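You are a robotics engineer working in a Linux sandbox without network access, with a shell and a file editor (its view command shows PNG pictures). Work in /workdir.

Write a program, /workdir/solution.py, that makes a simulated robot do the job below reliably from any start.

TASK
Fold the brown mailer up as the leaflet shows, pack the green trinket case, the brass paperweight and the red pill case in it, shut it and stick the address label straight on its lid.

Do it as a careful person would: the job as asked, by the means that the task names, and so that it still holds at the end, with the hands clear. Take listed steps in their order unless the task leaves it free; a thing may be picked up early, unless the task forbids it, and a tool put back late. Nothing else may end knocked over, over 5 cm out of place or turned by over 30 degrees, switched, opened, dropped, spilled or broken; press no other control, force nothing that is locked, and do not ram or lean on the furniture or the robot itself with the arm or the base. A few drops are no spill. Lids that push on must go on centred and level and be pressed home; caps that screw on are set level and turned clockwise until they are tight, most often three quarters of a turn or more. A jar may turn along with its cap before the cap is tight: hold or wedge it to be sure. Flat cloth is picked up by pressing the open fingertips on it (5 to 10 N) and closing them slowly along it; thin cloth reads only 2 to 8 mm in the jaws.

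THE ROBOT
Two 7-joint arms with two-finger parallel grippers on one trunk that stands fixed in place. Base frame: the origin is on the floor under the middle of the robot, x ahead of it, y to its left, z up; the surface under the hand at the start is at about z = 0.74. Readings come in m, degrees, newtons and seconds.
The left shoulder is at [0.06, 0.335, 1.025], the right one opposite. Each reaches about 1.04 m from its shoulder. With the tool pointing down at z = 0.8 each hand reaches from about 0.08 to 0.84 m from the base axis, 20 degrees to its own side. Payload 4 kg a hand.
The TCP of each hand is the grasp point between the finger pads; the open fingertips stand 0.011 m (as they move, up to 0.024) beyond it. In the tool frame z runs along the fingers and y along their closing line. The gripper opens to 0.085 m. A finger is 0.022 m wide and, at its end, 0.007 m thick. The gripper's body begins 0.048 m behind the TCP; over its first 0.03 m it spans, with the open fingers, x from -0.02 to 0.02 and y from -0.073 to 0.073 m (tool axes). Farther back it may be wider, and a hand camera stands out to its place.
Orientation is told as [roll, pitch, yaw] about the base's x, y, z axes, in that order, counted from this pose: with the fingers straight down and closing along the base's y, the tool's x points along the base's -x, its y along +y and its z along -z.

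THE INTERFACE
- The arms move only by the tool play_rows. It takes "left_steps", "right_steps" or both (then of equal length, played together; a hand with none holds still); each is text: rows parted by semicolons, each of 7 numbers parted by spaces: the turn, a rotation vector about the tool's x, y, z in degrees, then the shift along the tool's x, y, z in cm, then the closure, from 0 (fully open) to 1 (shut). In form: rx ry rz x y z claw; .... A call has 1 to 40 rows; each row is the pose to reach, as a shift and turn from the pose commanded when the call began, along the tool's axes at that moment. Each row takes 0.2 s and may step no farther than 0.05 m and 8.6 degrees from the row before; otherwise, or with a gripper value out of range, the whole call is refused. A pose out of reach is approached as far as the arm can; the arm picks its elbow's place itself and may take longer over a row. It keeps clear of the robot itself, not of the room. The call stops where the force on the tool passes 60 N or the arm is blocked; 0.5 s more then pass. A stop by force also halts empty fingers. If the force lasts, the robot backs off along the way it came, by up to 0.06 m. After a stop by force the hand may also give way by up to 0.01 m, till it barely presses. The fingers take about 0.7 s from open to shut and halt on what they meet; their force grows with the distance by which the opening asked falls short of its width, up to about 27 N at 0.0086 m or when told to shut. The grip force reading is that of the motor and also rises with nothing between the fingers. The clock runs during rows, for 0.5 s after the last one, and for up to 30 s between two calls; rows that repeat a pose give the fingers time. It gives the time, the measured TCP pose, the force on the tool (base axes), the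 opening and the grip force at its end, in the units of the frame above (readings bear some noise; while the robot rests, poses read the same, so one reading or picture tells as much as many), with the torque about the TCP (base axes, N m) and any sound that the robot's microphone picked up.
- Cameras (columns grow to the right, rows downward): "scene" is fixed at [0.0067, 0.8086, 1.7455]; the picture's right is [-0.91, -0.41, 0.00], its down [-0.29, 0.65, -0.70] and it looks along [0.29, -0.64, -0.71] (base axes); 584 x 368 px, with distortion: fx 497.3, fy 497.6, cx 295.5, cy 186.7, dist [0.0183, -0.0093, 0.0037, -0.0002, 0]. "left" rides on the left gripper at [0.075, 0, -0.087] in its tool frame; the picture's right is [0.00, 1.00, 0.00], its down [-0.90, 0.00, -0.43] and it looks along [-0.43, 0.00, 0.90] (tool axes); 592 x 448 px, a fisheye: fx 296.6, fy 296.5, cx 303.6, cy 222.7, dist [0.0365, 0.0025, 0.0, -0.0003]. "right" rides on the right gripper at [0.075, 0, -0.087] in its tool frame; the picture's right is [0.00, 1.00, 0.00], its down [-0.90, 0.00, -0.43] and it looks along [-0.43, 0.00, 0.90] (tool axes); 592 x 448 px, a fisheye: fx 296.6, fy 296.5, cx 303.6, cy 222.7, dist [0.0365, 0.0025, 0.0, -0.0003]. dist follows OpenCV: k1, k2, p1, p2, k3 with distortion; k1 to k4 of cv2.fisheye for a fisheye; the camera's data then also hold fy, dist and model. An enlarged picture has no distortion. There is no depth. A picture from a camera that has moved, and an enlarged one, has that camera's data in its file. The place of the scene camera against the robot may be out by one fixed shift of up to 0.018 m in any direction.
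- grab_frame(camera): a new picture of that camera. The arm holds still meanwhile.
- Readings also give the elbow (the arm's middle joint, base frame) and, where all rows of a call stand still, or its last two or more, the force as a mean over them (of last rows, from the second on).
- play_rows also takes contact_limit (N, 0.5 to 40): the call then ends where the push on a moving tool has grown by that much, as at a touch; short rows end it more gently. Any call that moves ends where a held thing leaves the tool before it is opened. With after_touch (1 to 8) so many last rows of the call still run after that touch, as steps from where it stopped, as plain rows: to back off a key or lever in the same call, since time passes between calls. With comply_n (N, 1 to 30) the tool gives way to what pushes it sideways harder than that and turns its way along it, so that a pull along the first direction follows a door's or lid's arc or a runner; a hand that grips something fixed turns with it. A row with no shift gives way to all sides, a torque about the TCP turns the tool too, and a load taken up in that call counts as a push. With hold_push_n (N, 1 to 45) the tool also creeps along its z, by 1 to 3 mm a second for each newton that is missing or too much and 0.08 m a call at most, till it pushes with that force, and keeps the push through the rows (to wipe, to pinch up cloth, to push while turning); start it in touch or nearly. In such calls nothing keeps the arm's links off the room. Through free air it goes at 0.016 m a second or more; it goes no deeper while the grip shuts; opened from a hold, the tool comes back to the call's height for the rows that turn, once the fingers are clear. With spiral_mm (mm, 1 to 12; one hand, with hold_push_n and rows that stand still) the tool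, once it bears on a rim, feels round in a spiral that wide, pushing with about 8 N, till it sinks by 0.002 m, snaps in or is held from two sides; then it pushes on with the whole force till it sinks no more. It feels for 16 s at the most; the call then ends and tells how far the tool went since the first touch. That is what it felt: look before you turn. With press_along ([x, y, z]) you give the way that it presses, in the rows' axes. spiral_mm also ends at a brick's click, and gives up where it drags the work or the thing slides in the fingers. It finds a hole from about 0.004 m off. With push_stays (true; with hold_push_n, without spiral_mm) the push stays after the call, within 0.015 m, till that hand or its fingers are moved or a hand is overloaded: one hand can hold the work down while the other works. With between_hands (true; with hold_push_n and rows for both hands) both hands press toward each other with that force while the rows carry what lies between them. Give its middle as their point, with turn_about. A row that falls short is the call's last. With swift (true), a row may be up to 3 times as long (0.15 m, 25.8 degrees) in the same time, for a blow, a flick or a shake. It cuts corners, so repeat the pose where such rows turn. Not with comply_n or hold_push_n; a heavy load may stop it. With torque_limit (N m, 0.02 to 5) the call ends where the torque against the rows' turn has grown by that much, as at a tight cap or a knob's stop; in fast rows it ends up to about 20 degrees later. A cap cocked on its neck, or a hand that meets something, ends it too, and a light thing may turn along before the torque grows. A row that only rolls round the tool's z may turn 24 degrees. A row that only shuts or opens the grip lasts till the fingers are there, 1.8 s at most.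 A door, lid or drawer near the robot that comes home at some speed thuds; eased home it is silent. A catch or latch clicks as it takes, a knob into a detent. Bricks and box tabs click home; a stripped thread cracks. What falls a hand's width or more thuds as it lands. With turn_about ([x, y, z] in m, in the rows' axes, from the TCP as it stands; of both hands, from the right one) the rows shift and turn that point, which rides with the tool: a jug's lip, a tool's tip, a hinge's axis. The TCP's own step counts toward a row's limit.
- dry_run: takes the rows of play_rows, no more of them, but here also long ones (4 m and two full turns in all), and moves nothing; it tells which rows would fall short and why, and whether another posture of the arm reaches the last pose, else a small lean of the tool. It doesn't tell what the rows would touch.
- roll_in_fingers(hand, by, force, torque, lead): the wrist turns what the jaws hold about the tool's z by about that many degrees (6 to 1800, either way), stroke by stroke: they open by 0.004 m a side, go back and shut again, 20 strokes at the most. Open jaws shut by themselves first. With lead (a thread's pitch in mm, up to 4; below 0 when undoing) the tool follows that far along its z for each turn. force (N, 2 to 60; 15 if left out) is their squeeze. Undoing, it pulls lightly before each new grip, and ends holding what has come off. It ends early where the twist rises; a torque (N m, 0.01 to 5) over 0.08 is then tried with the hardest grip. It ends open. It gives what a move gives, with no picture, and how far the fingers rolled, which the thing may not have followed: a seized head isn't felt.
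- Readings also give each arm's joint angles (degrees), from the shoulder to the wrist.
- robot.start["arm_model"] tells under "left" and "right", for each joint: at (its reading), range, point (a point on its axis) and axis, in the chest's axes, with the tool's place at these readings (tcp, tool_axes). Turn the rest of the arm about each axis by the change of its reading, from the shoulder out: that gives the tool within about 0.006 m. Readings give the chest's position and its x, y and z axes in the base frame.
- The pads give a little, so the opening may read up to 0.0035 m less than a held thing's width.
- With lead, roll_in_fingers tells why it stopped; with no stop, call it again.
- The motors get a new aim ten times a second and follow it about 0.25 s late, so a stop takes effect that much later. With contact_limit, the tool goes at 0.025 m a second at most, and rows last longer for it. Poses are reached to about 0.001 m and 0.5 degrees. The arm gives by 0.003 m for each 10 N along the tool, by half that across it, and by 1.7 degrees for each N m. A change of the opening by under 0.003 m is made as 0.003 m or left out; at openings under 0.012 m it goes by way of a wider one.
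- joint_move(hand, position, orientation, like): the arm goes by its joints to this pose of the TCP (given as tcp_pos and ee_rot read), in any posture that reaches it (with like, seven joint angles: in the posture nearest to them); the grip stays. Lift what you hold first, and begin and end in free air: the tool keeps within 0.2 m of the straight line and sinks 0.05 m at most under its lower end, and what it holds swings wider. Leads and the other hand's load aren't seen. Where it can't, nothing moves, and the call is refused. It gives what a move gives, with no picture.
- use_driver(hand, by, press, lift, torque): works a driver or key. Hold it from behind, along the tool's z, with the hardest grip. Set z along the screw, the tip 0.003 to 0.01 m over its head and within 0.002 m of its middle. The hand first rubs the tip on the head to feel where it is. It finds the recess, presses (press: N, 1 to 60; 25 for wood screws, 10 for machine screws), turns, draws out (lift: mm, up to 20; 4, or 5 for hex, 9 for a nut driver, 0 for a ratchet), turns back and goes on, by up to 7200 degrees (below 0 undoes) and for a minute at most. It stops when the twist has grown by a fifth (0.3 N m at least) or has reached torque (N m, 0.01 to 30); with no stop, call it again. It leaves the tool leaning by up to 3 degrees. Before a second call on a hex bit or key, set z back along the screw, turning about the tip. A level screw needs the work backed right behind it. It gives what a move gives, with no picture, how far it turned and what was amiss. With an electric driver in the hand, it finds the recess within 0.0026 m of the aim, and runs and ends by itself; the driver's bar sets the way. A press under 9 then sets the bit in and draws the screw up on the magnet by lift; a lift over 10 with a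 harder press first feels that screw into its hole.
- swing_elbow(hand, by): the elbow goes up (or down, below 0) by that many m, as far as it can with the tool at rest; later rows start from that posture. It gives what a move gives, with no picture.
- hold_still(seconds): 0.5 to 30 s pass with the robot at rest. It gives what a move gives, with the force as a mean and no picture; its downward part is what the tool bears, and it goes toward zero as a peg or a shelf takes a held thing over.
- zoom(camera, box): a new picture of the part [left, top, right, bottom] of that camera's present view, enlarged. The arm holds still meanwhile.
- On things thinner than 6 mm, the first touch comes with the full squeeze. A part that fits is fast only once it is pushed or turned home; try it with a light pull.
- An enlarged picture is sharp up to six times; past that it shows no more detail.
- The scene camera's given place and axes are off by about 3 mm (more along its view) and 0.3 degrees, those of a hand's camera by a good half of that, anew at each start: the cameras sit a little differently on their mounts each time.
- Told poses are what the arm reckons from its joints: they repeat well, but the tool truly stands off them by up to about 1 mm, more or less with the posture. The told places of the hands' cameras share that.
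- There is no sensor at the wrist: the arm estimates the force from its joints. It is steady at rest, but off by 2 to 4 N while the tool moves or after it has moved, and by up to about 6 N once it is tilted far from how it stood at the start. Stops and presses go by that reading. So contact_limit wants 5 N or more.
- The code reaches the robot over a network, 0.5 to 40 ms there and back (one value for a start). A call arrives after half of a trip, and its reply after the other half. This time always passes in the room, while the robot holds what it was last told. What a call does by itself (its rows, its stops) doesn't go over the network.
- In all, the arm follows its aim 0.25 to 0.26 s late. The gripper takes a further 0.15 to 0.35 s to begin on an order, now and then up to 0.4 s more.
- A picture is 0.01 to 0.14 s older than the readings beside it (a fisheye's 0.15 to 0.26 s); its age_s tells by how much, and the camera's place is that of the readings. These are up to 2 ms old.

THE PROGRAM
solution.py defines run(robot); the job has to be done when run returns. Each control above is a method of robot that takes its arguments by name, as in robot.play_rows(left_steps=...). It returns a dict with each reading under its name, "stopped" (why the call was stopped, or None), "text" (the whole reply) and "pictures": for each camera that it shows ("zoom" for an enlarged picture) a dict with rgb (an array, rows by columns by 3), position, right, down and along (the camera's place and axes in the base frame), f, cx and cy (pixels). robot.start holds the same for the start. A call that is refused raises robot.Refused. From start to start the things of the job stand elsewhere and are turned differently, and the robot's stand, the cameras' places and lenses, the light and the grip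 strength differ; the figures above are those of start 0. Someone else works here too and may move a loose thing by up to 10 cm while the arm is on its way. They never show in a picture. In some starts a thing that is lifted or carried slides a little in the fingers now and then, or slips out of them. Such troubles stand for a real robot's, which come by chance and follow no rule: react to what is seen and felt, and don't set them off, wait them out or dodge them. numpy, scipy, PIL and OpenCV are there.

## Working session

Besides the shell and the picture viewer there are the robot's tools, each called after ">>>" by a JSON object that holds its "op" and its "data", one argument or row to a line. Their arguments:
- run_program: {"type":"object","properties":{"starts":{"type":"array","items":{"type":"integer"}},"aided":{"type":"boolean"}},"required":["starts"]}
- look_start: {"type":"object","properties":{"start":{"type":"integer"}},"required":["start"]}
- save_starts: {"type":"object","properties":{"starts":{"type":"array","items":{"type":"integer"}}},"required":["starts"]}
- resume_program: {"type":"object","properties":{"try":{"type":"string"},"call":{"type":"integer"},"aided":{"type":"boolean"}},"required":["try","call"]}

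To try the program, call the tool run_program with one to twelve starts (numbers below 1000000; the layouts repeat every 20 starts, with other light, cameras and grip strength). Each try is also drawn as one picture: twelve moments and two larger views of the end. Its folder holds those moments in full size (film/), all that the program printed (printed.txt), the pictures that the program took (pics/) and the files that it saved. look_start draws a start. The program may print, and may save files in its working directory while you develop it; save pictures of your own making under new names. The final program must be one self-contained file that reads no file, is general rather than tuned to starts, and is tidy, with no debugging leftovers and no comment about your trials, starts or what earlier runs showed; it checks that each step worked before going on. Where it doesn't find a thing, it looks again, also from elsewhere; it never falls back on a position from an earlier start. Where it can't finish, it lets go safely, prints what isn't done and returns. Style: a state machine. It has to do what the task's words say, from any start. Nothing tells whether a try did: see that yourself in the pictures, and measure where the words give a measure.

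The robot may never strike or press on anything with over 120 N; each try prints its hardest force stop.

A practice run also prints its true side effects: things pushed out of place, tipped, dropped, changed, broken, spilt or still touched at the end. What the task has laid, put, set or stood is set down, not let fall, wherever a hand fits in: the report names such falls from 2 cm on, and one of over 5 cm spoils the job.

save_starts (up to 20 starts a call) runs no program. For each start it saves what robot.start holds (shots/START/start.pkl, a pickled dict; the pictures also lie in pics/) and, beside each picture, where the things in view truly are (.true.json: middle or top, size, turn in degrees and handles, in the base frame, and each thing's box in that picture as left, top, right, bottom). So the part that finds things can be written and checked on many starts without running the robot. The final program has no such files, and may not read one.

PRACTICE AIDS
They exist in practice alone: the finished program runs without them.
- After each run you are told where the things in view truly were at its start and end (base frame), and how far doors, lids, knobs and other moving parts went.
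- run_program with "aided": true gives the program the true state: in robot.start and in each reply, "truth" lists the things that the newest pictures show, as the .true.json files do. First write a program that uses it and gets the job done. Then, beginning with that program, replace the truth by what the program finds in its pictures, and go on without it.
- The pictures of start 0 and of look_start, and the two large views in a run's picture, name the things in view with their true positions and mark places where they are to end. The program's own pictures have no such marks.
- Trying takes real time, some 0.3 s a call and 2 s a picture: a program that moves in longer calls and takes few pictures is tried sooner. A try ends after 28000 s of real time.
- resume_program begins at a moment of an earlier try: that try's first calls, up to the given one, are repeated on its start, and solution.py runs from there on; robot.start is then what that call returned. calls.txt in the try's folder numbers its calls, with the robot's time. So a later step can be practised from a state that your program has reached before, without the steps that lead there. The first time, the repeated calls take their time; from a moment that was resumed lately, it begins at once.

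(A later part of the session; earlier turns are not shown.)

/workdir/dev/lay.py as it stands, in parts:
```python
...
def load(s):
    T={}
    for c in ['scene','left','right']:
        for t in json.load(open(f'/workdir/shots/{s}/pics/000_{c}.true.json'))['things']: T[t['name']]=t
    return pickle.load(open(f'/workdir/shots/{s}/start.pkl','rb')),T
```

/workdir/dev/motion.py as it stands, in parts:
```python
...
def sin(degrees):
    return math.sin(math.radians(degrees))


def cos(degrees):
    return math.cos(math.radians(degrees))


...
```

```bash
cd /workdir && cat dev/stub.py dev/dbg.py dev/build.py dev/fake.py dev/cam.py dev/lay.py dev/mont.py
```

```text
class Trouble(Exception):
    pass

class Dev(Folder):
    def __init__(self, robot):
        self.robot = robot; self.arms = Arms(robot); self.T = {}; self.k = 0
        if RESUME and not FAKE:
            self.__dict__.update(pickle.loads(RESUME['self'])); robot.n = RESUME['n']
            self.box = Frame(*RESUME['box']); self.arms.command = {h: Pose(*p) for h, p in RESUME['cmd'].items()}
        else: self.box = true_frame(robot)
    def trace(self): pass
    def locate(self):
        if FAKE: return
        for c in ('right', 'left', 'scene'):
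            T = snap(self.robot, 'x', (c,), False)
            if 'brown mailer' in T:
                m = T['brown mailer']; self.box = Frame([m['centre'][0]*1000, m['centre'][1]*1000, 740], m['yaw']); return
    def mark(self, tag, cams='s'):
        if FAKE: FAKE.tag = tag+'+'; return
        self.k += 1
        T = {}
        for c in ('left', 'right', 'scene'):
            if c[0] in cams: T.update(snap(self.robot, '%02d_%s' % (self.k, re.sub('[^a-z0-9]', '', tag)[:10]), (c,), True))
        status(self.arms, self.box, '%02d %s' % (self.k, tag), T)
    def save(self, name):
        if FAKE: return
        keep = {k: v for k, v in self.__dict__.items() if k not in ('robot', 'arms', 'box')}
        s = dict(n=self.robot.n, box=(self.box.origin.tolist(), self.box.yaw), self=pickle.dumps(keep),
                 cmd={h: (p.tip.tolist(), p.axes.tolist(), p.opening) for h, p in self.arms.command.items()})
        pickle.dump(s, open('state_%s.pkl' % name, 'wb'))

def run(robot):
    robot = Spy(robot)
    J = Dev(robot)
    names = list(STAGES)
    if RESUME and not FAKE: names = names[names.index(RESUME['stage'])+1:]
    try:
        for name in names:
            getattr(J, name)(); J.save(name)
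            if name == LAST_STAGE: break
    except Trouble as e:
        log('TROUBLE', e); J.mark('trouble', 'lrs')
        if FAKE: print('TROUBLE', e)

import pickle
np.set_printoptions(precision=1, suppress=True, linewidth=200)
SHORT = {'front wall':'FW','back wall':'BW','lid':'LID','tuck flap':'TF','left front ear':'lfe','right front ear':'rfe','left back ear':'lbe','right back ear':'rbe',
 'left outer wall':'lO','right outer wall':'rO','left wall top':'lT','right wall top':'rT','left inner wall':'lI','right inner wall':'rI','left lid wing':'lW','right lid wing':'rW'}
def snap(robot, name, cams=('scene',), save=True):
    T = {}
    for c in cams:
        r = robot.grab_frame(camera=c)
        if save: cv2.imwrite('%s_%s.png' % (name, c[0]), r['pictures'][c]['rgb'][:, :, ::-1])
        for t in r.get('truth') or []: T[t['name']] = t
    return T
def angles(T):
    s = ' '.join('%s=%.0f' % (v, T['brown mailer '+k]['now']) for k, v in SHORT.items() if 'brown mailer '+k in T and abs(T['brown mailer '+k]['now'])>1.5)
    if 'brown mailer' in T:
        m = T['brown mailer']; s += ' |%.0f,%.0f,%.0f y%.0f t%s' % (*[1000*c for c in m['centre']], m['yaw'], m['tilt'])
    return s
def true_frame(robot):
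    T = {t['name']: t for t in robot.start['truth']}
    T.update(snap(robot, 'x', ('scene','left','right'), False))
    c = np.array(T['brown mailer']['centre'])*1000; yaw = T['brown mailer']['yaw']
    return Frame([c[0], c[1], 740], yaw)
def log(*a):
    with open('log.txt','a') as f: print(*a, file=f)
FAKE = None; LAST = {}
def status(arms, F, tag, T=None, hands=HANDS):
    if FAKE: FAKE.tag = tag+'+'; return
    s = '%-8s t=%.0f' % (tag, arms.reading['clock'])
    for h in hands:
        m = arms.measured(h, arms.command[h].opening)
        i = lambda v: ','.join('%.0f' % (x+0.0001) for x in v).replace('-0', '0')
        if LAST.get(h) is not arms.command[h]: s += ' %s[%s] e[%s] F[%s]' % (h[0].upper(), i(F.local(m.tip)), i((m.tip-arms.command[h].tip) @ F.axes), i(arms.force(h) @ F.axes))
        else: continue
        LAST[h] = arms.command[h]
        if arms.command[h].opening > 0 or arms.width(h) > 0.3: s += ' w%.1f' % arms.width(h)
    known = ('clock','left_','right_','chest','left joints','right joints')
    extra = [l[:90] for l in arms.reading['text'].split('\n') if not l.startswith(known)]
    if T is None: T = {t['name']: t for t in arms.reading.get('truth') or []}
    import re
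    s = re.sub(r'\[ +', '[', re.sub(r' +', ' ', s))
    log('#%d'%getattr(arms.robot,'n',0), s, angles(T))

class Spy:
    def __init__(self, robot):
        self._r = robot; self.start = robot.start; self.Refused = robot.Refused; self.n = 0
    def __getattr__(self, name):
        f = getattr(self._r, name)
        def call(**k):
            self.n += 1
            r = f(**k)
            known = ('clock','left_','right_','chest','left joints','right joints','stops so far','taken')
            extra = [l[:260] for l in r['text'].split('\n') if not l.startswith(known)]
            if extra and name not in ('zoom','dry_run'): log('   #%d %s' % (self.n, name), extra)
            return r
        return call

def want(robot, arms, parts):
    T = {t['name']: t for t in arms.reading.get('truth') or []}
    if FAKE: return T
    for c in ('scene', 'right', 'left'):
        if all(any(SHORT.get(n[13:]) == p for n in T) for p in parts): break
        T.update(snap(robot, 'x', (c,), False))
    return T
"""build.py [last=STAGE] [from=RUN:STAGE]"""
import sys, pickle, glob
o = dict(a.split('=') for a in sys.argv[1:])
res = None
if 'from' in o:
    r, st = o['from'].split(':'); d = glob.glob('/workdir/runs/%s*' % r)[0]
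    res = pickle.load(open('%s/state_%s.pkl' % (d, st), 'rb')); res['stage'] = st
    print('resume', d.split('/')[-1], 'call', res['n'])
src = ''.join(open('/workdir/dev/%s.py' % n).read() for n in ('motion', 'fold', 'dbg', 'stub'))
open('/workdir/solution.py', 'w').write(src + '\nRESUME = %r\nLAST_STAGE = %r\n' % (res, o.get('last')))
"""Offline kinematic stand-in: IK feasibility + hand/hand + hand/table clearance."""
import numpy as np, pickle, sys
from scipy.spatial.transform import Rotation as Rot
sys.path.insert(0, '/workdir/dev')
from lay import load
R0 = np.diag([-1.0, 1.0, -1.0])
def rod(a, t):
    K = np.array([[0,-a[2],a[1]],[a[2],0,-a[0]],[-a[1],a[0],0]])
    return np.eye(3)+np.sin(t)*K+(1-np.cos(t))*K@K
class Arm:
    def __init__(s, m):
        s.q0=np.radians(m['at']); s.lim=np.radians(m['range']); s.pt=np.array(m['point'])+[0,0,1.0247]
        s.ax=np.array(m['axis']); s.ax/=np.linalg.norm(s.ax,axis=1)[:,None]
        s.tcp=np.array(m['tcp'])+[0,0,1.0247]; s.R=Rot.from_matrix(np.array(m['tool_axes']).T).as_matrix(); s.q=s.q0.copy()
    def fk(s,q):
        R=np.eye(3); t=np.zeros(3); P=[];A=[]
        for i in range(7):
            P.append(R@s.pt[i]+t); A.append(R@s.ax[i])
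            r=rod(s.ax[i],q[i]-s.q0[i]); t=t+R@(s.pt[i]-r@s.pt[i]); R=R@r
        p=R@s.tcp+t; P=np.array(P);A=np.array(A)
        return p,R@s.R,np.vstack([np.cross(A,p-P).T,A.T]),P
    def ik(s,p,R,q,it=25,null=True):
        q=q.copy()
        for k in range(it):
            pp,RR,J,P=s.fk(q); e=np.r_[p-pp,0.3*Rot.from_matrix(R@RR.T).as_rotvec()]; J=J*np.array([1,1,1,.3,.3,.3])[:,None]
            lo=q-s.lim[:,0]; hi=s.lim[:,1]-q; m=np.radians(15)
            g=np.maximum(0,m-lo)-np.maximum(0,m-hi)
            if np.abs(e).max()<2e-4 and (k>=3 or not g.any()): break
            free=np.ones(7)
            for _ in range(3):
                Jf=J*free; Ji=Jf.T@np.linalg.inv(Jf@Jf.T+2e-5*np.eye(6)); dq=Ji@e
                if null and k<3: dq+=np.clip((np.diag(free)-Ji@Jf)@g*0.5,-0.03,0.03)
                bad=((q+dq<s.lim[:,0])|(q+dq>s.lim[:,1]))&(free>0)&(np.minimum(lo,hi)<1e-6)
                if not bad.any(): break
                free[bad]=0
            dq*=min(1,0.3/max(1e-9,np.abs(dq).max())); q=np.clip(q+dq,s.lim[:,0],s.lim[:,1])
        pp,RR,_,_=s.fk(q)
        return q,np.linalg.norm(p-pp)*1000,np.degrees(Rot.from_matrix(R@RR.T).magnitude())
    def margin(s,q=None):
        q=s.q if q is None else q
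        m=np.degrees(np.minimum(q-s.lim[:,0],s.lim[:,1]-q)); return m.min(),int(m.argmin())+1
def reach(w): return np.sqrt(57.5**2-(w/2-5.5)**2)-33.2
def boxes(w):
    """(lo,hi) boxes in the tool frame about the TCP, mm"""
    t=reach(w); h=w/2; B=[]
    for sg in (1,-1):
        def add(x,y0,y1,z0,z1): B.append(([-x,min(sg*y0,sg*y1),z0],[x,max(sg*y0,sg*y1),z1]))
        add(11,h,h+7,t-8,t); add(11,h,h+12,t-38,t-8); add(14,h,h+29,t-52,t-39)
        yo=63+10*w/85; y0=h+31
        for k in range(4):
            z1=t-52+(-70-(t-52))*k/4; z0=t-52+(-70-(t-52))*(k+1)/4
            add(17,max(0,h*(1-k/3)),y0+(yo-y0)*(k+1)/4,z0,z1)
    B+=[([-20,-35,-80],[20,35,-44]),([-20,-42-31*w/85,-95],[20,42+31*w/85,-70]),([-37,-26,-300],[37,26,-78]),([-26,-40,-300],[26,40,-78]),
        ([60,-18,-116],[98,18,-76]),([37,-12,-118],[62,12,-100]),([-58,-16,-124],[-35,16,-81]),([37,-46,-183],[82,46,-136])]
    return np.array(B,float)
def cloud(w,step=8):
    out=[]
    for lo,hi in boxes(w):
        g=[np.linspace(lo[i],hi[i],max(2,int((hi[i]-lo[i])/step)+1)) for i in range(3)]
        G=np.stack(np.meshgrid(*g,indexing='ij'),-1).reshape(-1,3)
        out.append(G[(np.isclose(G,lo)|np.isclose(G,hi)).sum(1)>=2])
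    return np.vstack(out)
_C={}
def hand_points(p,R,w):
    k=round(w/2)*2
    if k not in _C: _C[k]=cloud(min(k,85))
    return p+_C[k]@R.T
def dist(points,p,R,w,detail=False):
    B=boxes(w); L=(points-p)@R
    d=np.maximum(B[None,:,0]-L[:,None],L[:,None]-B[None,:,1])
    D=np.linalg.norm(np.maximum(d,0),axis=2)+np.minimum(d.max(2),0)
    if detail:
        i,j=np.unravel_index(D.argmin(),D.shape); return D[i,j],i,L[i]
    return D.min()
class Fake:
    class Refused(Exception): pass
    def __init__(s,n):
        s.start,s.T=load(n); s.n=n; s.start['truth']=list(s.T.values()); s.clock=0; s.notes=[]; s.tag=''; s.calls=0
        s.arm={h:Arm(s.start['arm_model'][h]) for h in ('left','right')}
        s.cmd={h:(np.array(s.start[h+'_tcp_pos']),Rot.from_euler('xyz',s.start[h+'_ee_rot'],degrees=True).as_matrix()@R0,85.) for h in s.arm}
        s.stats={}; s.trace=[]
    def reply(s):
        r={'stopped':None,'text':'','clock':s.clock,'pictures':s.start['pictures'],'truth':s.start['truth']}
        for h,(p,R,w) in s.cmd.items():
            r[h+'_tcp_pos']=p.tolist(); r[h+'_ee_rot']=Rot.from_matrix(R@R0).as_euler('xyz',degrees=True).tolist()
            r[h+'_force']=[0,0,0]; r[h+'_moment']=[0,0,0]; r[h+'_gripper_width']=w/1000; r[h+'_gripper_force']=0; r[h+'_joint angles']=np.degrees(s.arm[h].q).tolist()
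        return r
    def check(s,errs):
        st=s.stats.setdefault(s.tag,{'err':(0,''),'margin':(999,''),'hh':999,'table':(999,'')})
        for h,e in errs.items():
            st['err']=max(st['err'],(e,h[0])); m,j=s.arm[h].margin(); st['margin']=min(st['margin'],(m,h[0]+str(j)))
        (pl,Rl,wl),(pr,Rr,wr)=s.cmd['left'],s.cmd['right']
        Lp,Rp=hand_points(pl*1000,Rl,wl),hand_points(pr*1000,Rr,wr)
        if np.linalg.norm(pl-pr)<0.45: st['hh']=min(st['hh'],dist(Lp,pr*1000,Rr,wr))
        S={}
        for h,a in s.arm.items():
            p,R,_,P=a.fk(a.q); pts=[P[1],P[3],P[5],p-R[:,2]*0.13]
            S[h]=np.vstack([np.linspace(pts[i],pts[i+1],14) for i in range(3)])*1000
        st['aa']=min(st.get('aa',999),np.linalg.norm(S['left'][:,None]-S['right'][None],axis=2).min()-100)
        for P,(p,R,w),h in ((Lp,s.cmd['left'],'l'),(Rp,s.cmd['right'],'r')):
            far=((P-p*1000)@R[:,2])<reach(w)-9
            st['table']=min(st['table'],(P[far,2].min()-min(740,P[:,2].min()),h))
        s.trace.append((s.tag,dict(s.cmd),{h:np.degrees(a.q) for h,a in s.arm.items()}))
    def play_rows(s,left_steps=None,right_steps=None,**k):
        s.calls+=1
        rows={h:np.array([[float(v) for v in r.split()] for r in t.split(';')]) for h,t in (('left',left_steps),('right',right_steps)) if t}
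        base=dict(s.cmd); n=len(next(iter(rows.values()))); assert n<=40
        for i in range(n):
            errs={}
            for h,r in rows.items():
                p0,Rb,_=base[h]; p=p0+Rb@r[i,3:6]/100; R=Rb@Rot.from_rotvec(r[i,:3],degrees=True).as_matrix()
                lim=3 if k.get('swift') else 1
                assert np.linalg.norm(p-s.cmd[h][0])<=0.05*lim and np.degrees(Rot.from_matrix(R@s.cmd[h][1].T).magnitude())<=8.6*lim,(s.tag,'step')
                s.cmd[h]=(p,R,85*(1-r[i,6])); a=s.arm[h]; a.q,ep,er=a.ik(p,R,a.q); errs[h]=max(ep,er)
            s.check(errs)
        s.clock+=0.2*n+0.5
        return s.reply()
    def joint_move(s,hand,position,orientation,like=None):
        s.calls+=1
        a=s.arm[hand]; p=np.array(position); R=Rot.from_euler('xyz',orientation,degrees=True).as_matrix()@R0
        seeds=[np.radians(like)] if like is not None else [np.r_[a.q[:6],a.q[6]+d] for d in (0,-2,2,-4,4)]
        best=min((a.ik(p,R,np.clip(q,a.lim[:,0],a.lim[:,1]),80) for q in seeds),key=lambda r:(max(r[1:])>0.5,np.abs(r[0]-a.q).sum()))
        a.q=best[0]; s.cmd[hand]=(p,R,s.cmd[hand][2]); s.check({hand:max(best[1:])}); s.clock+=3
        return s.reply()
    def hold_still(s,seconds): s.clock+=seconds; return s.reply()
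    def grab_frame(s,camera): return s.reply()
    def report(s,all=False):
        out=[]
        for t,v in s.stats.items():
            bad=[]
            if v['err'][0]>0.8: bad.append('ERR %s%.0f'%(v['err'][1],v['err'][0]))
            if v['margin'][0]<4 or all: bad.append('j:%s=%.0f'%(v['margin'][1],v['margin'][0]))
            if v['hh']<8 or all: bad.append('hh=%.0f'%v['hh'])
            if v['aa']<25 or all: bad.append('aa=%.0f'%v['aa'])
            if v['table'][0]<2 or all: bad.append('tab:%s=%.0f'%(v['table'][1],v['table'][0]))
            if bad: out.append('%s[%s]'%(t,' '.join(bad)))
        return 't=%.0f '%s.clock+' '.join(out)
if __name__=='__main__':
    import importlib.util, os
    spec=importlib.util.spec_from_file_location('sol','/workdir/solution.py'); m=importlib.util.module_from_spec(spec); spec.loader.exec_module(m)
    os.makedirs('/tmp/fk',exist_ok=True); os.chdir('/tmp/fk')
    al='-a' in sys.argv
    for n in [int(a) for a in sys.argv[1:] if a!='-a'] or range(20):
        f=Fake(n)
        if os.environ.get('POSE'):
            x,y,a=map(float,os.environ['POSE'].split(',')); f.T['brown mailer'].update(centre=[x/1000,y/1000,0.741],yaw=a)
        m.FAKE=f; m.run(f); print(n,f.report(al))
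import numpy as np, cv2
def project(pic, P):
    P = np.asarray(P, float); d = P - np.asarray(pic['position'])
    x = d @ np.asarray(pic['right']); y = d @ np.asarray(pic['down']); z = d @ np.asarray(pic['along'])
    f = pic['f']; fy = pic.get('fy', f); k = pic.get('dist')
    if pic.get('model') == 'fisheye':
        r = np.hypot(x, y) + 1e-12; th = np.arctan2(r, z); t2 = th*th
        s = th*(1+t2*(k[0]+t2*(k[1]+t2*(k[2]+t2*k[3]))))/r
        a, b = x*s, y*s
    else:
        z = np.maximum(z, 1e-4)
        a, b = x/z, y/z
        if k is not None:
            r2 = a*a+b*b; g = 1+r2*(k[0]+r2*(k[1]+r2*k[4]))
            a, b = a*g+2*k[2]*a*b+k[3]*(r2+2*a*a), b*g+k[2]*(r2+2*b*b)+2*k[3]*a*b
    return np.stack([pic['cx']+f*a, pic['cy']+fy*b], -1)
def rect(pic, o, ex, ey, nx, ny):
    g = np.asarray(o)+np.arange(nx)[None,:,None]*np.asarray(ex)+np.arange(ny)[:,None,None]*np.asarray(ey)
    uv = project(pic, g).astype(np.float32)
    return cv2.remap(pic['rgb'], uv[...,0], uv[...,1], cv2.INTER_CUBIC)
import json,pickle,sys,numpy as np
def load(s):
    T={}
    for c in ['scene','left','right']:
        for t in json.load(open(f'/workdir/shots/{s}/pics/000_{c}.true.json'))['things']: T[t['name']]=t
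    return pickle.load(open(f'/workdir/shots/{s}/start.pkl','rb')),T
import sys,cv2,numpy as np,os
def mont(files,cols,h,out='/workdir/v.png',rot=False):
    ims=[]
    for f in files:
        x=cv2.imread(f if f.endswith('.png') else f+'.png')
        if x is None: print('missing',f); continue
        if rot: x=cv2.rotate(x,cv2.ROTATE_180)
        x=cv2.resize(x,(int(x.shape[1]*h/x.shape[0]),h),interpolation=cv2.INTER_CUBIC if h>x.shape[0] else cv2.INTER_AREA)
        cv2.putText(x,os.path.basename(f).replace('.png',''),(4,16),0,0.55,(0,255,255),2)
        ims.append(x)
    rows=[np.hstack(ims[i:i+cols]) for i in range(0,len(ims),cols)]
    W=max(r.shape[1] for r in rows)
    cv2.imwrite(out,np.vstack([np.pad(r,((0,0),(0,W-r.shape[1]),(0,0))) for r in rows]))
if __name__=='__main__':
    a=sys.argv[1:]; rot=False
    if a[0]=='-r': rot=True; a=a[1:]
    mont(a[2:],int(a[0]),int(a[1]),rot=rot)
```

View /workdir/start0/pics/000_scene.png

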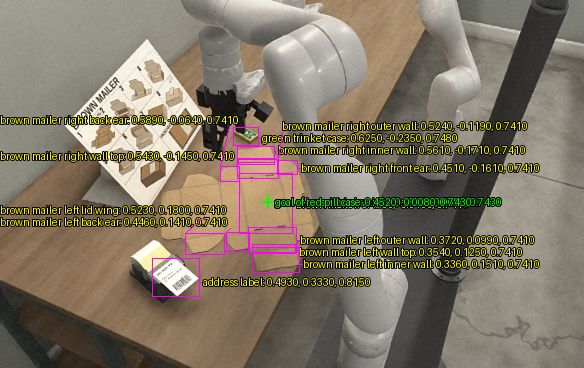

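```bash
cd /workdir && ls runs/021_start17 runs/020_start17 runs/002_start3 runs/003_start3; cat runs/021*/log.txt | cut -c1-260; echo ----; cat runs/020*/log.txt | cut -c1-220; echo; cat runs/021*/calls.txt | cut -c1-200
```

```text
runs/002_start3:
calls.txt
film
film.png
leaf.pkl
leaf.png
pics
printed.txt
scene.pkl
scene.png
solution.py
top.pkl
top.png
topzoom.pkl
topzoom.png
z0.pkl
z0.png
z1.pkl
z1.png
z2.pkl
z2.png
z3.pkl
z3.png
z4.pkl
z4.png

runs/003_start3:
calls.txt
d0.pkl
d0.png
d0z.pkl
d0z.png
d1.pkl
d1.png
film
film.png
g0.pkl
g0.png
g1.pkl
g1.png
g2.pkl
g2.png
g2z.pkl
g2z.png
g3.pkl
g3.png
pics
printed.txt
sc.pkl
sc.png
solution.py
topa.pkl
topa.png
topb.pkl
topb.png
topz1a.pkl
topz1a.png
topz1b.pkl
topz1b.png
topz2a.pkl
topz2a.png
topz2b.pkl
topz2b.png
z0.pkl
z0.png
z1.pkl
z1.png
z2.pkl
z2.png
z3.pkl
z3.png
z4.pkl
z4.png

runs/020_start17:
01_lifted68_s.png
02_press11_r.png
02_press11_s.png
03_set_s.png
04_fwdone_s.png
05_lifted39_s.png
06_winglifted_r.png
06_winglifted_s.png
07_bwgrip_r.png
07_bwgrip_s.png
08_bw104_s.png
09_bw137_l.png
09_bw137_s.png
10_press03_l.png
10_press03_s.png
11_set_s.png
12_bwdone_l.png
12_bwdone_r.png
12_bwdone_s.png
13_earover_s.png
14_eardone_s.png
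15_earover_s.png
16_eardone_s.png
17_lifted13_s.png
18_chainlifte_s.png
19_scoopin_s.png
20_carried_s.png
21_sweep144_s.png
22_sweep106_l.png
22_sweep106_r.png
22_sweep106_s.png
23_rolled225_l.png
23_rolled225_r.png
23_rolled225_s.png
24_rolled250_s.png
25_pinched_l.png
25_pinched_r.png
25_pinched_s.png
26_pressed_s.png
27_pressedmor_s.png
28_letgo_l.png
28_letgo_r.png
28_letgo_s.png
calls.txt
film
film.png
log.txt
pics
printed.txt
solution.py
state_back_wall.pkl
state_front_wall.pkl
state_let_go.pkl
state_lift_wing.pkl
state_right_chain.pkl
state_right_ears.pkl
state_right_wall.pkl
state_settle_posture.pkl

runs/021_start17:
01_trouble_l.png
01_trouble_r.png
01_trouble_s.png
calls.txt
film
film.png
log.txt
pics
printed.txt
solution.py
state_settle_posture.pkl
   #11 play_rows ['stopped in row 2 (left hand): the force on the tool passed its limit at 60 N (the readings are from after the stop); the commanded pose is now the measured one']
TROUBLE a move ended early: stopped in row 2 (left hand): the force on the tool passed its limit at 60 N (the readings are from after the stop); the commanded pose is now the measured one
#14 01 trouble t=24 L[10,25,7] e[2,7,17] F[1,-2,8] w6.8 R[26,-118,0] e[0,0,0] F[0,4,1]  |468,-30,741 y-79 t0
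----
#12 01 lifted 6.8 t=26 L[8,25,5] e[1,8,14] F[-5,4,27] R[26,-96,44] e[1,-7,1] F[1,-12,5] FW=50 |468,-31,741 y-79 t0
#18 02 press -1.1 t=33 L[8,24,4] e[1,1,14] F[-5,-3,29] R[35,-21,32] e[0,-6,7] F[4,-12,17] FW=148 lfe=-28 rfe=-28 |469,-31,741 y-79 t0
#20 03 set t=38 FW=153 lfe=-53 rfe=-53 |469,-31,741 y-79 t0
#22 04 fw done t=40 R[150,-111,110] e[0,-1,0] F[0,1,-2] FW=89 lfe=-26 rfe=-26 |469,-31,741 y-79 t0
#31 05 lifted 3.9 t=50 L[20,182,3] e[1,0,11] F[-5,-6,18] R[122,182,41] e[4,0,2] F[6,1,4] rW=59 |469,-32,742 y-79 t0
#34 06 wing lifted t=52 L[20,182,3] e[1,0,11] F[-5,-6,18] R[156,182,40] e[0,0,-1] F[0,0,0] rW=26 |469,-32,742 y-79 t0
#42 07 bw grip t=64 L[-83,-17,6] e[0,1,11] F[-6,-2,29] R[114,182,21] e[0,-1,1] F[1,1,-1] w3.1 FW=89 lfe=-26 rW=40 |469,-32,741 y-79 t0
#44 08 bw 104 t=68 R[123,29,126] e[3,0,1] F[5,6,-1] w2.9 FW=89 BW=98 lfe=-26 rW=-7 |467,-33,741 y-80 t0
#49 09 bw 137 t=74 L[-10,33,43] e[0,0,0] F[1,-1,1] R[119,-29,97] e[0,-1,1] F[1,1,2] w3.1 FW=88 BW=134 LID=3 rfe=-26 rW=-19 |463,-31,741 y-77 t0
#52 10 press -0.3 t=76 L[-10,24,29] e[0,5,8] F[-1,3,14] R[119,-43,83] e[1,1,4] F[2,3,6] w3.6 FW=88 BW=141 LID=8 lbe=-6 rbe=-6 rW=-22 |463,-31,741 y-77 t0
#54 11 set t=81 BW=145 LID=3 lbe=-20 rbe=-20 rW=-24 |463,-31,741 y-77 t0
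#60 12 bw done t=89 L[-164,-18,95] e[0,0,0] F[-2,0,1] R[164,75,128] e[0,0,0] F[2,1,-2] w20.0 lfe=-26 lbe=-7 rbe=-7 rW=-3 |454,-42,741 y-70 t0
#68 13 ear over t=101 L[1,-8,5] e[1,0,12] F[-8,-3,27] R[81,22,22] e[0,0,0] F[2,1,-2] FW=88 BW=82 rfe=-26 rbe=132 rW=-3 |455,-42,741 y-70 t0
#70 14 ear done t=103 R[175,14,29] e[0,0,-1] F[-2,0,-1] FW=88 BW=80 lfe=-26 rfe=-26 rbe=76 rW=-3 |455,-42,741 y-70 t0
#74 15 ear over t=110 R[81,-22,21] e[0,0,0] F[3,2,-1] FW=86 BW=80 lfe=-26 rfe=134 rbe=76 |455,-42,741 y-70 t0
#76 16 ear done t=111 R[175,-14,29] e[0,0,-1] F[-1,1,0] FW=84 BW=80 lfe=-26 rfe=76 rbe=76 |455,-43,741 y-70 t0
#82 17 lifted 1.3 t=117 L[0,-8,5] e[1,0,12] F[-7,-2,26] R[186,0,54] e[1,0,1] F[4,0,3] FW=84 BW=80 rfe=76 rbe=76 rT=26 rI=51 rW=-3 |455,-43,741 y-70 t0
#84 18 chain lifted t=118 L[0,-8,5] e[1,0,12] F[-7,-2,26] R[240,0,53] e[0,0,0] F[1,0,1] FW=84 BW=80 lfe=-26 rfe=76 lbe=-7 rbe=76 rT=9 rI=22 |455,-43,741 y-70 t0
#87 19 scoop in t=121 R[190,-2,11] e[0,0,0] F[1,2,-1] FW=84 BW=80 lfe=-26 rfe=76 rbe=76 rO=5 rT=12 rI=26 |455,-43,741 y-70 t0
#89 20 carried t=122 R[162,-2,60] e[0,0,0] F[1,1,-3] FW=84 BW=80 rfe=76 rbe=76 rO=35 rT=17 rI=33 rW=-3 |455,-43,741 y-70 t0
#91 21 sweep 144 t=124 R[128,-2,59] e[-1,0,2] F[2,2,3] w42.9 FW=80 BW=77 lfe=-26 rfe=83 rbe=81 rO=64 rT=26 rI=49 rW=-3 |455,-43,741 y-70 t0
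#95 22 sweep 106 t=125 R[94,-2,54] e[-1,0,2] F[4,-1,4] w31.2 FW=80 BW=77 lfe=-26 rfe=89 rbe=89 rO=88 rT=35 rI=55 rW=-3 |455,-43,741 y-70 t0
#99 23 rolled 225 t=127 R[94,-2,45] e[-1,0,1] F[1,0,5] w22.1 FW=80 BW=77 lfe=-26 rfe=90 rbe=92 rO=90 rT=46 rI=91 rW=-3 |455,-43,741 y-70 t0
#101 24 rolled 250 t=128 R[95,-1,39] e[-1,1,8] F[2,-4,17] w20.0 FW=80 BW=77 lfe=-26 rfe=90 rbe=91 rO=90 rT=45 rI=107 rW=-3 |455,-43,741 y-70 t0
#105 25 pinched t=130 R[96,-1,36] e[-3,1,11] F[2,-6,25] w18.5 FW=80 BW=78 lfe=-26 rfe=89 rbe=89 rO=89 rT=45 rI=113 rW=-3 |455,-43,741 y-70 t0
#107 26 pressed t=131 R[97,1,29] e[-3,3,14] F[1,-3,26] w16.9 FW=80 BW=78 lfe=-26 rfe=90 rbe=90 rO=90 rT=49 rI=116 rW=-3 |455,-43,741 y-70 t0
#109 27 pressed more t=132 R[98,1,16] e[-2,3,9] F[0,1,20] w14.8 FW=81 BW=79 rfe=90 rbe=90 rO=90 rT=54 rI=118 rW=-3 |455,-43,741 y-70 t0
#113 28 let go t=135 R[99,-2,97] e[0,0,0] F[4,0,-2] w24.7 FW=81 BW=80 rfe=79 rbe=79 rO=50 rT=28 rI=68 rW=-3 |455,-43,741 y-70 t0

1 0.1 s grab_frame
2 0.1 s grab_frame
3 0.2 s grab_frame
4 16.2 s joint_move
5 18.7 s play_rows
6 19.8 s play_rows
7 21.0 s play_rows
8 21.0 s grab_frame
9 22.1 s play_rows
10 23.6 s play_rows
11 24.5 s play_rows
12 24.5 s grab_frame
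13 24.6 s grab_frame
14 24.6 s grab_frame
```

View /workdir/runs/002_start3/leaf.png

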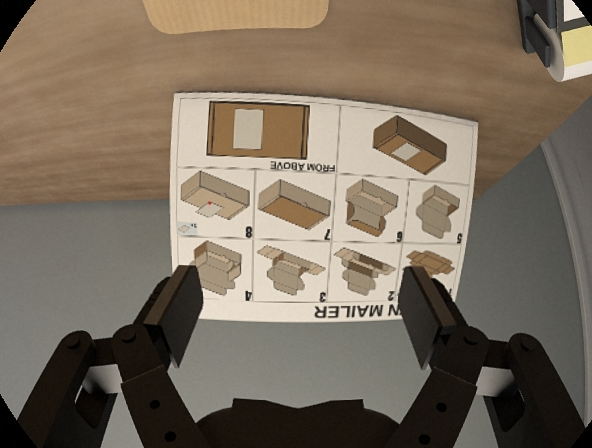

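```bash
cd /workdir && python3 dev/mont.py 3 400 runs/021_start17/01_trouble_l runs/021_start17/01_trouble_r runs/021_start17/01_trouble_s runs/020_start17/25_pinched_l runs/020_start17/25_pinched_r runs/020_start17/28_letgo_l; cat runs/021*/printed.txt | head -30
```

```text
(no output)
```

View /workdir/v.png

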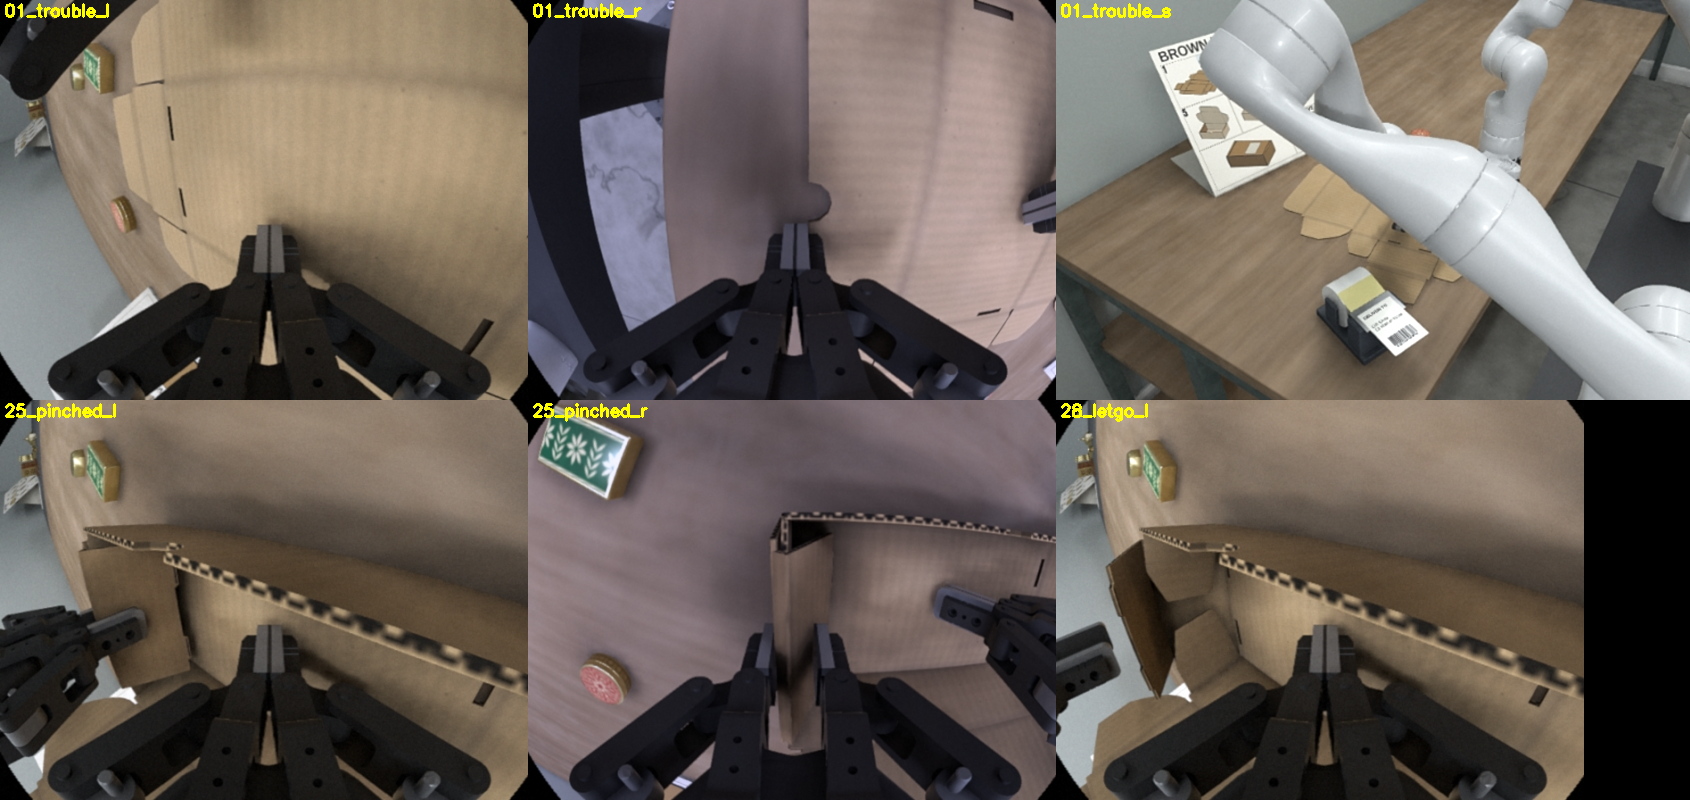

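```bash
cd /workdir && ls runs/020_start17/pics | head -12; ls runs/020_start17/pics | wc -l; cat runs/020_start17/pics/$(ls runs/020_start17/pics | grep json | sed -n 8p) | cut -c1-900; echo; python3 - <<'E'
import json
t=json.load(open('shots/17/pics/000_scene.true.json'))
print(t.keys())
for x in t['things'][:30]: print({k:v for k,v in x.items() if k!='box'})
E
nproc; free -g
```

```text
000_left.json
000_left.png
000_right.json
000_right.png
000_scene.json
000_scene.png
001_scene.json
001_scene.png
002_left.json
002_left.png
003_right.json
003_right.png
114
{"position": [0.1146, 0.7098, 1.4245], "right": [-0.8438, -0.5367, 0.0], "down": [-0.335, 0.5268, -0.7812], "along": [0.4192, -0.6592, -0.6243], "f": 497.3, "cx": 295.5, "cy": 186.7, "fy": 497.6, "dist": [0.0183, -0.0093, 0.0037, -0.0002, 0], "model": "radial", "age_s": 0.097}

dict_keys(['time_s', 'things'])
{'name': 'brown mailer', 'centre': [0.465, -0.03, 0.741], 'size': [0.206, 0.113, 0.003], 'yaw': -80.0, 'tilt': 0, 'foot_top_z': [0.74, 0.743]}
{'name': 'green trinket case', 'centre': [0.428, -0.292, 0.748], 'size': [0.04, 0.072, 0.017], 'yaw': 169.0, 'tilt': 0, 'foot_top_z': [0.74, 0.757]}
{'name': 'brown mailer inside', 'top': [0.469, -0.029, 0.743], 'size': [0.162, 0.086], 'yaw': -80.0}
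{'name': 'brass paperweight', 'centre': [0.452, -0.435, 0.748], 'size': [0.044, 0.044, 0.017], 'yaw': 36.0, 'tilt': 0, 'foot_top_z': [0.74, 0.757]}
{'name': 'red pill case', 'centre': [0.613, -0.27, 0.749], 'size': [0.048, 0.048, 0.018], 'yaw': -16.0, 'tilt': 0, 'foot_top_z': [0.74, 0.758]}
{'name': 'address label', 'centre': [0.355, 0.284, 0.815], 'size': [0.06, 0.084, 0.0], 'yaw': -108.0, 'tilt': 0, 'foot_top_z': [0.814, 0.816]}
{'name': 'brown mailer left outer wall', 'centre': [0.442, 0.1, 0.741], 'moves': 'turns', 'axis': [0.98, 0.18, 0.0], 'pivot': [0.447, 0.072, 0.741], 'now': -0.0, 'shut_open': [90.0, 0.0]}
{'name': 'brown mailer left wall top', 'centre': [0.436, 0.132, 0.741], 'moves': 'turns', 'axis': [0.98, 0.18, 0.0], 'pivot': [0.437, 0.129, 0.741], 'now': 0.0, 'shut_open': [90.0, 0.0]}
{'name': 'brown mailer right inner wall', 'centre': [0.5, -0.224, 0.741], 'handles': [[0.504, -0.244, 0.741]], 'moves': 'turns', 'axis': [-0.98, -0.18, 0.0], 'pivot': [0.495, -0.196, 0.741], 'now': 0.0, 'shut_open': [90.0, 0.0]}
{'name': 'brown mailer left back ear', 'centre': [0.526, 0.108, 0.741], 'handles': [[0.519, 0.126, 0.741]], 'moves': 'turns', 'axis': [0.98, 0.18, 0.0], 'pivot': [0.532, 0.083, 0.741], 'now': 0.0, 'shut_open': [90.0, 0.0]}
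{'name': 'brown mailer left inner wall', 'centre': [0.43, 0.163, 0.741], 'handles': [[0.427, 0.184, 0.741]], 'moves': 'turns', 'axis': [0.98, 0.18, 0.0], 'pivot': [0.436, 0.135, 0.741], 'now': 0.0, 'shut_open': [90.0, 0.0]}
{'name': 'brown mailer left front ear', 'centre': [0.36, 0.078, 0.741], 'handles': [[0.361, 0.098, 0.741]], 'moves': 'turns', 'axis': [0.98, 0.18, 0.0], 'pivot': [0.363, 0.053, 0.741], 'now': -0.0, 'shut_open': [90.0, 0.0]}
{'name': 'label dispenser', 'centre': [0.426, 0.261, 0.782], 'size': [0.084, 0.125, 0.084], 'yaw': -108.0, 'tilt': 0, 'foot_top_z': [0.74, 0.824]}
{'name': 'brown mailer right wall top', 'centre': [0.494, -0.192, 0.741], 'moves': 'turns', 'axis': [-0.98, -0.18, 0.0], 'pivot': [0.494, -0.189, 0.741], 'now': 0.0, 'shut_open': [90.0, 0.0]}
{'name': 'brown mailer back wall', 'centre': [0.55, -0.015, 0.741], 'moves': 'turns', 'axis': [0.18, -0.98, 0.0], 'pivot': [0.521, -0.02, 0.741], 'now': -0.0, 'shut_open': [90.0, 0.0]}
{'name': 'brown mailer front wall', 'centre': [0.381, -0.045, 0.741], 'moves': 'turns', 'axis': [-0.18, 0.98, 0.0], 'pivot': [0.41, -0.04, 0.741], 'now': 0.0, 'shut_open': [90.0, 0.0]}
2
               total        used        free      shared  buff/cache   available
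Mem:               3           0           3           0           0           3
Swap:              0           0           0
```

```bash
cd /workdir && cat > dev/plot_lay.py <<'E'
import sys,cv2,numpy as np
sys.path.insert(0,'/workdir/dev')
from lay import load
def R(a): a=np.radians(a); return np.array([[np.cos(a),-np.sin(a)],[np.sin(a),np.cos(a)]])
half=[(0,-114.5),(100,-114.5),(100,-112),(127,-110.5),(152.5,-96.5),(152.5,-60),(161,-58),(224.5,-51),(224.5,51),(161,58),(152.5,60),(152.5,96.5),(127,110.5),(92,117),(120,135),(141,163),(141,201),(92,217),(87.5,224),(87.5,276),(0,276)]
out=np.array(half+[(-x,y) for x,y in half[::-1]])
tiles=[]
for s in range(20):
    st,T=load(s); im=np.full((230,340,3),255,np.uint8); k=0.3
    P=lambda p:np.int32(np.c_[170-(p[:,1])*k,230-(p[:,0]-150)*k])
    for y in range(-500,501,100): cv2.line(im,*map(tuple,P(np.array([[150,y],[950,y]]))),(150,150,150) if y==0 else (230,230,230))
    for x in range(200,901,100): cv2.line(im,*map(tuple,P(np.array([[x,-600],[x,600]]))),(230,230,230))
    for n,t in T.items():
        if 'size' not in t or 'centre' not in t: continue
        c=np.array(t['centre'][:2])*1000; w,h=np.array(t['size'][:2])*500
        pts=out if n=='brown mailer' else np.array([(-w,-h),(w,-h),(w,h),(-w,h)])
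        col={'brown mailer':(30,90,160),'green trinket case':(0,160,0),'brass paperweight':(0,190,220),'red pill case':(0,0,255)}.get(n,(0,0,0))
        cv2.polylines(im,[P(pts@R(t['yaw']).T+c)],True,col,1,cv2.LINE_AA)
    cv2.putText(im,str(s),(3,14),0,0.5,(0,0,0)); cv2.rectangle(im,(0,0),(339,229),(0,0,0)); tiles.append(im)
    if s==0: print([n for n in T if not n.startswith('brown')])
cv2.imwrite('/workdir/v.png',np.vstack([np.hstack(tiles[i:i+5]) for i in range(0,20,5)]))
E
python3 dev/plot_lay.py
```

```text
['green trinket case', 'brass paperweight', 'red pill case', 'address label']
```

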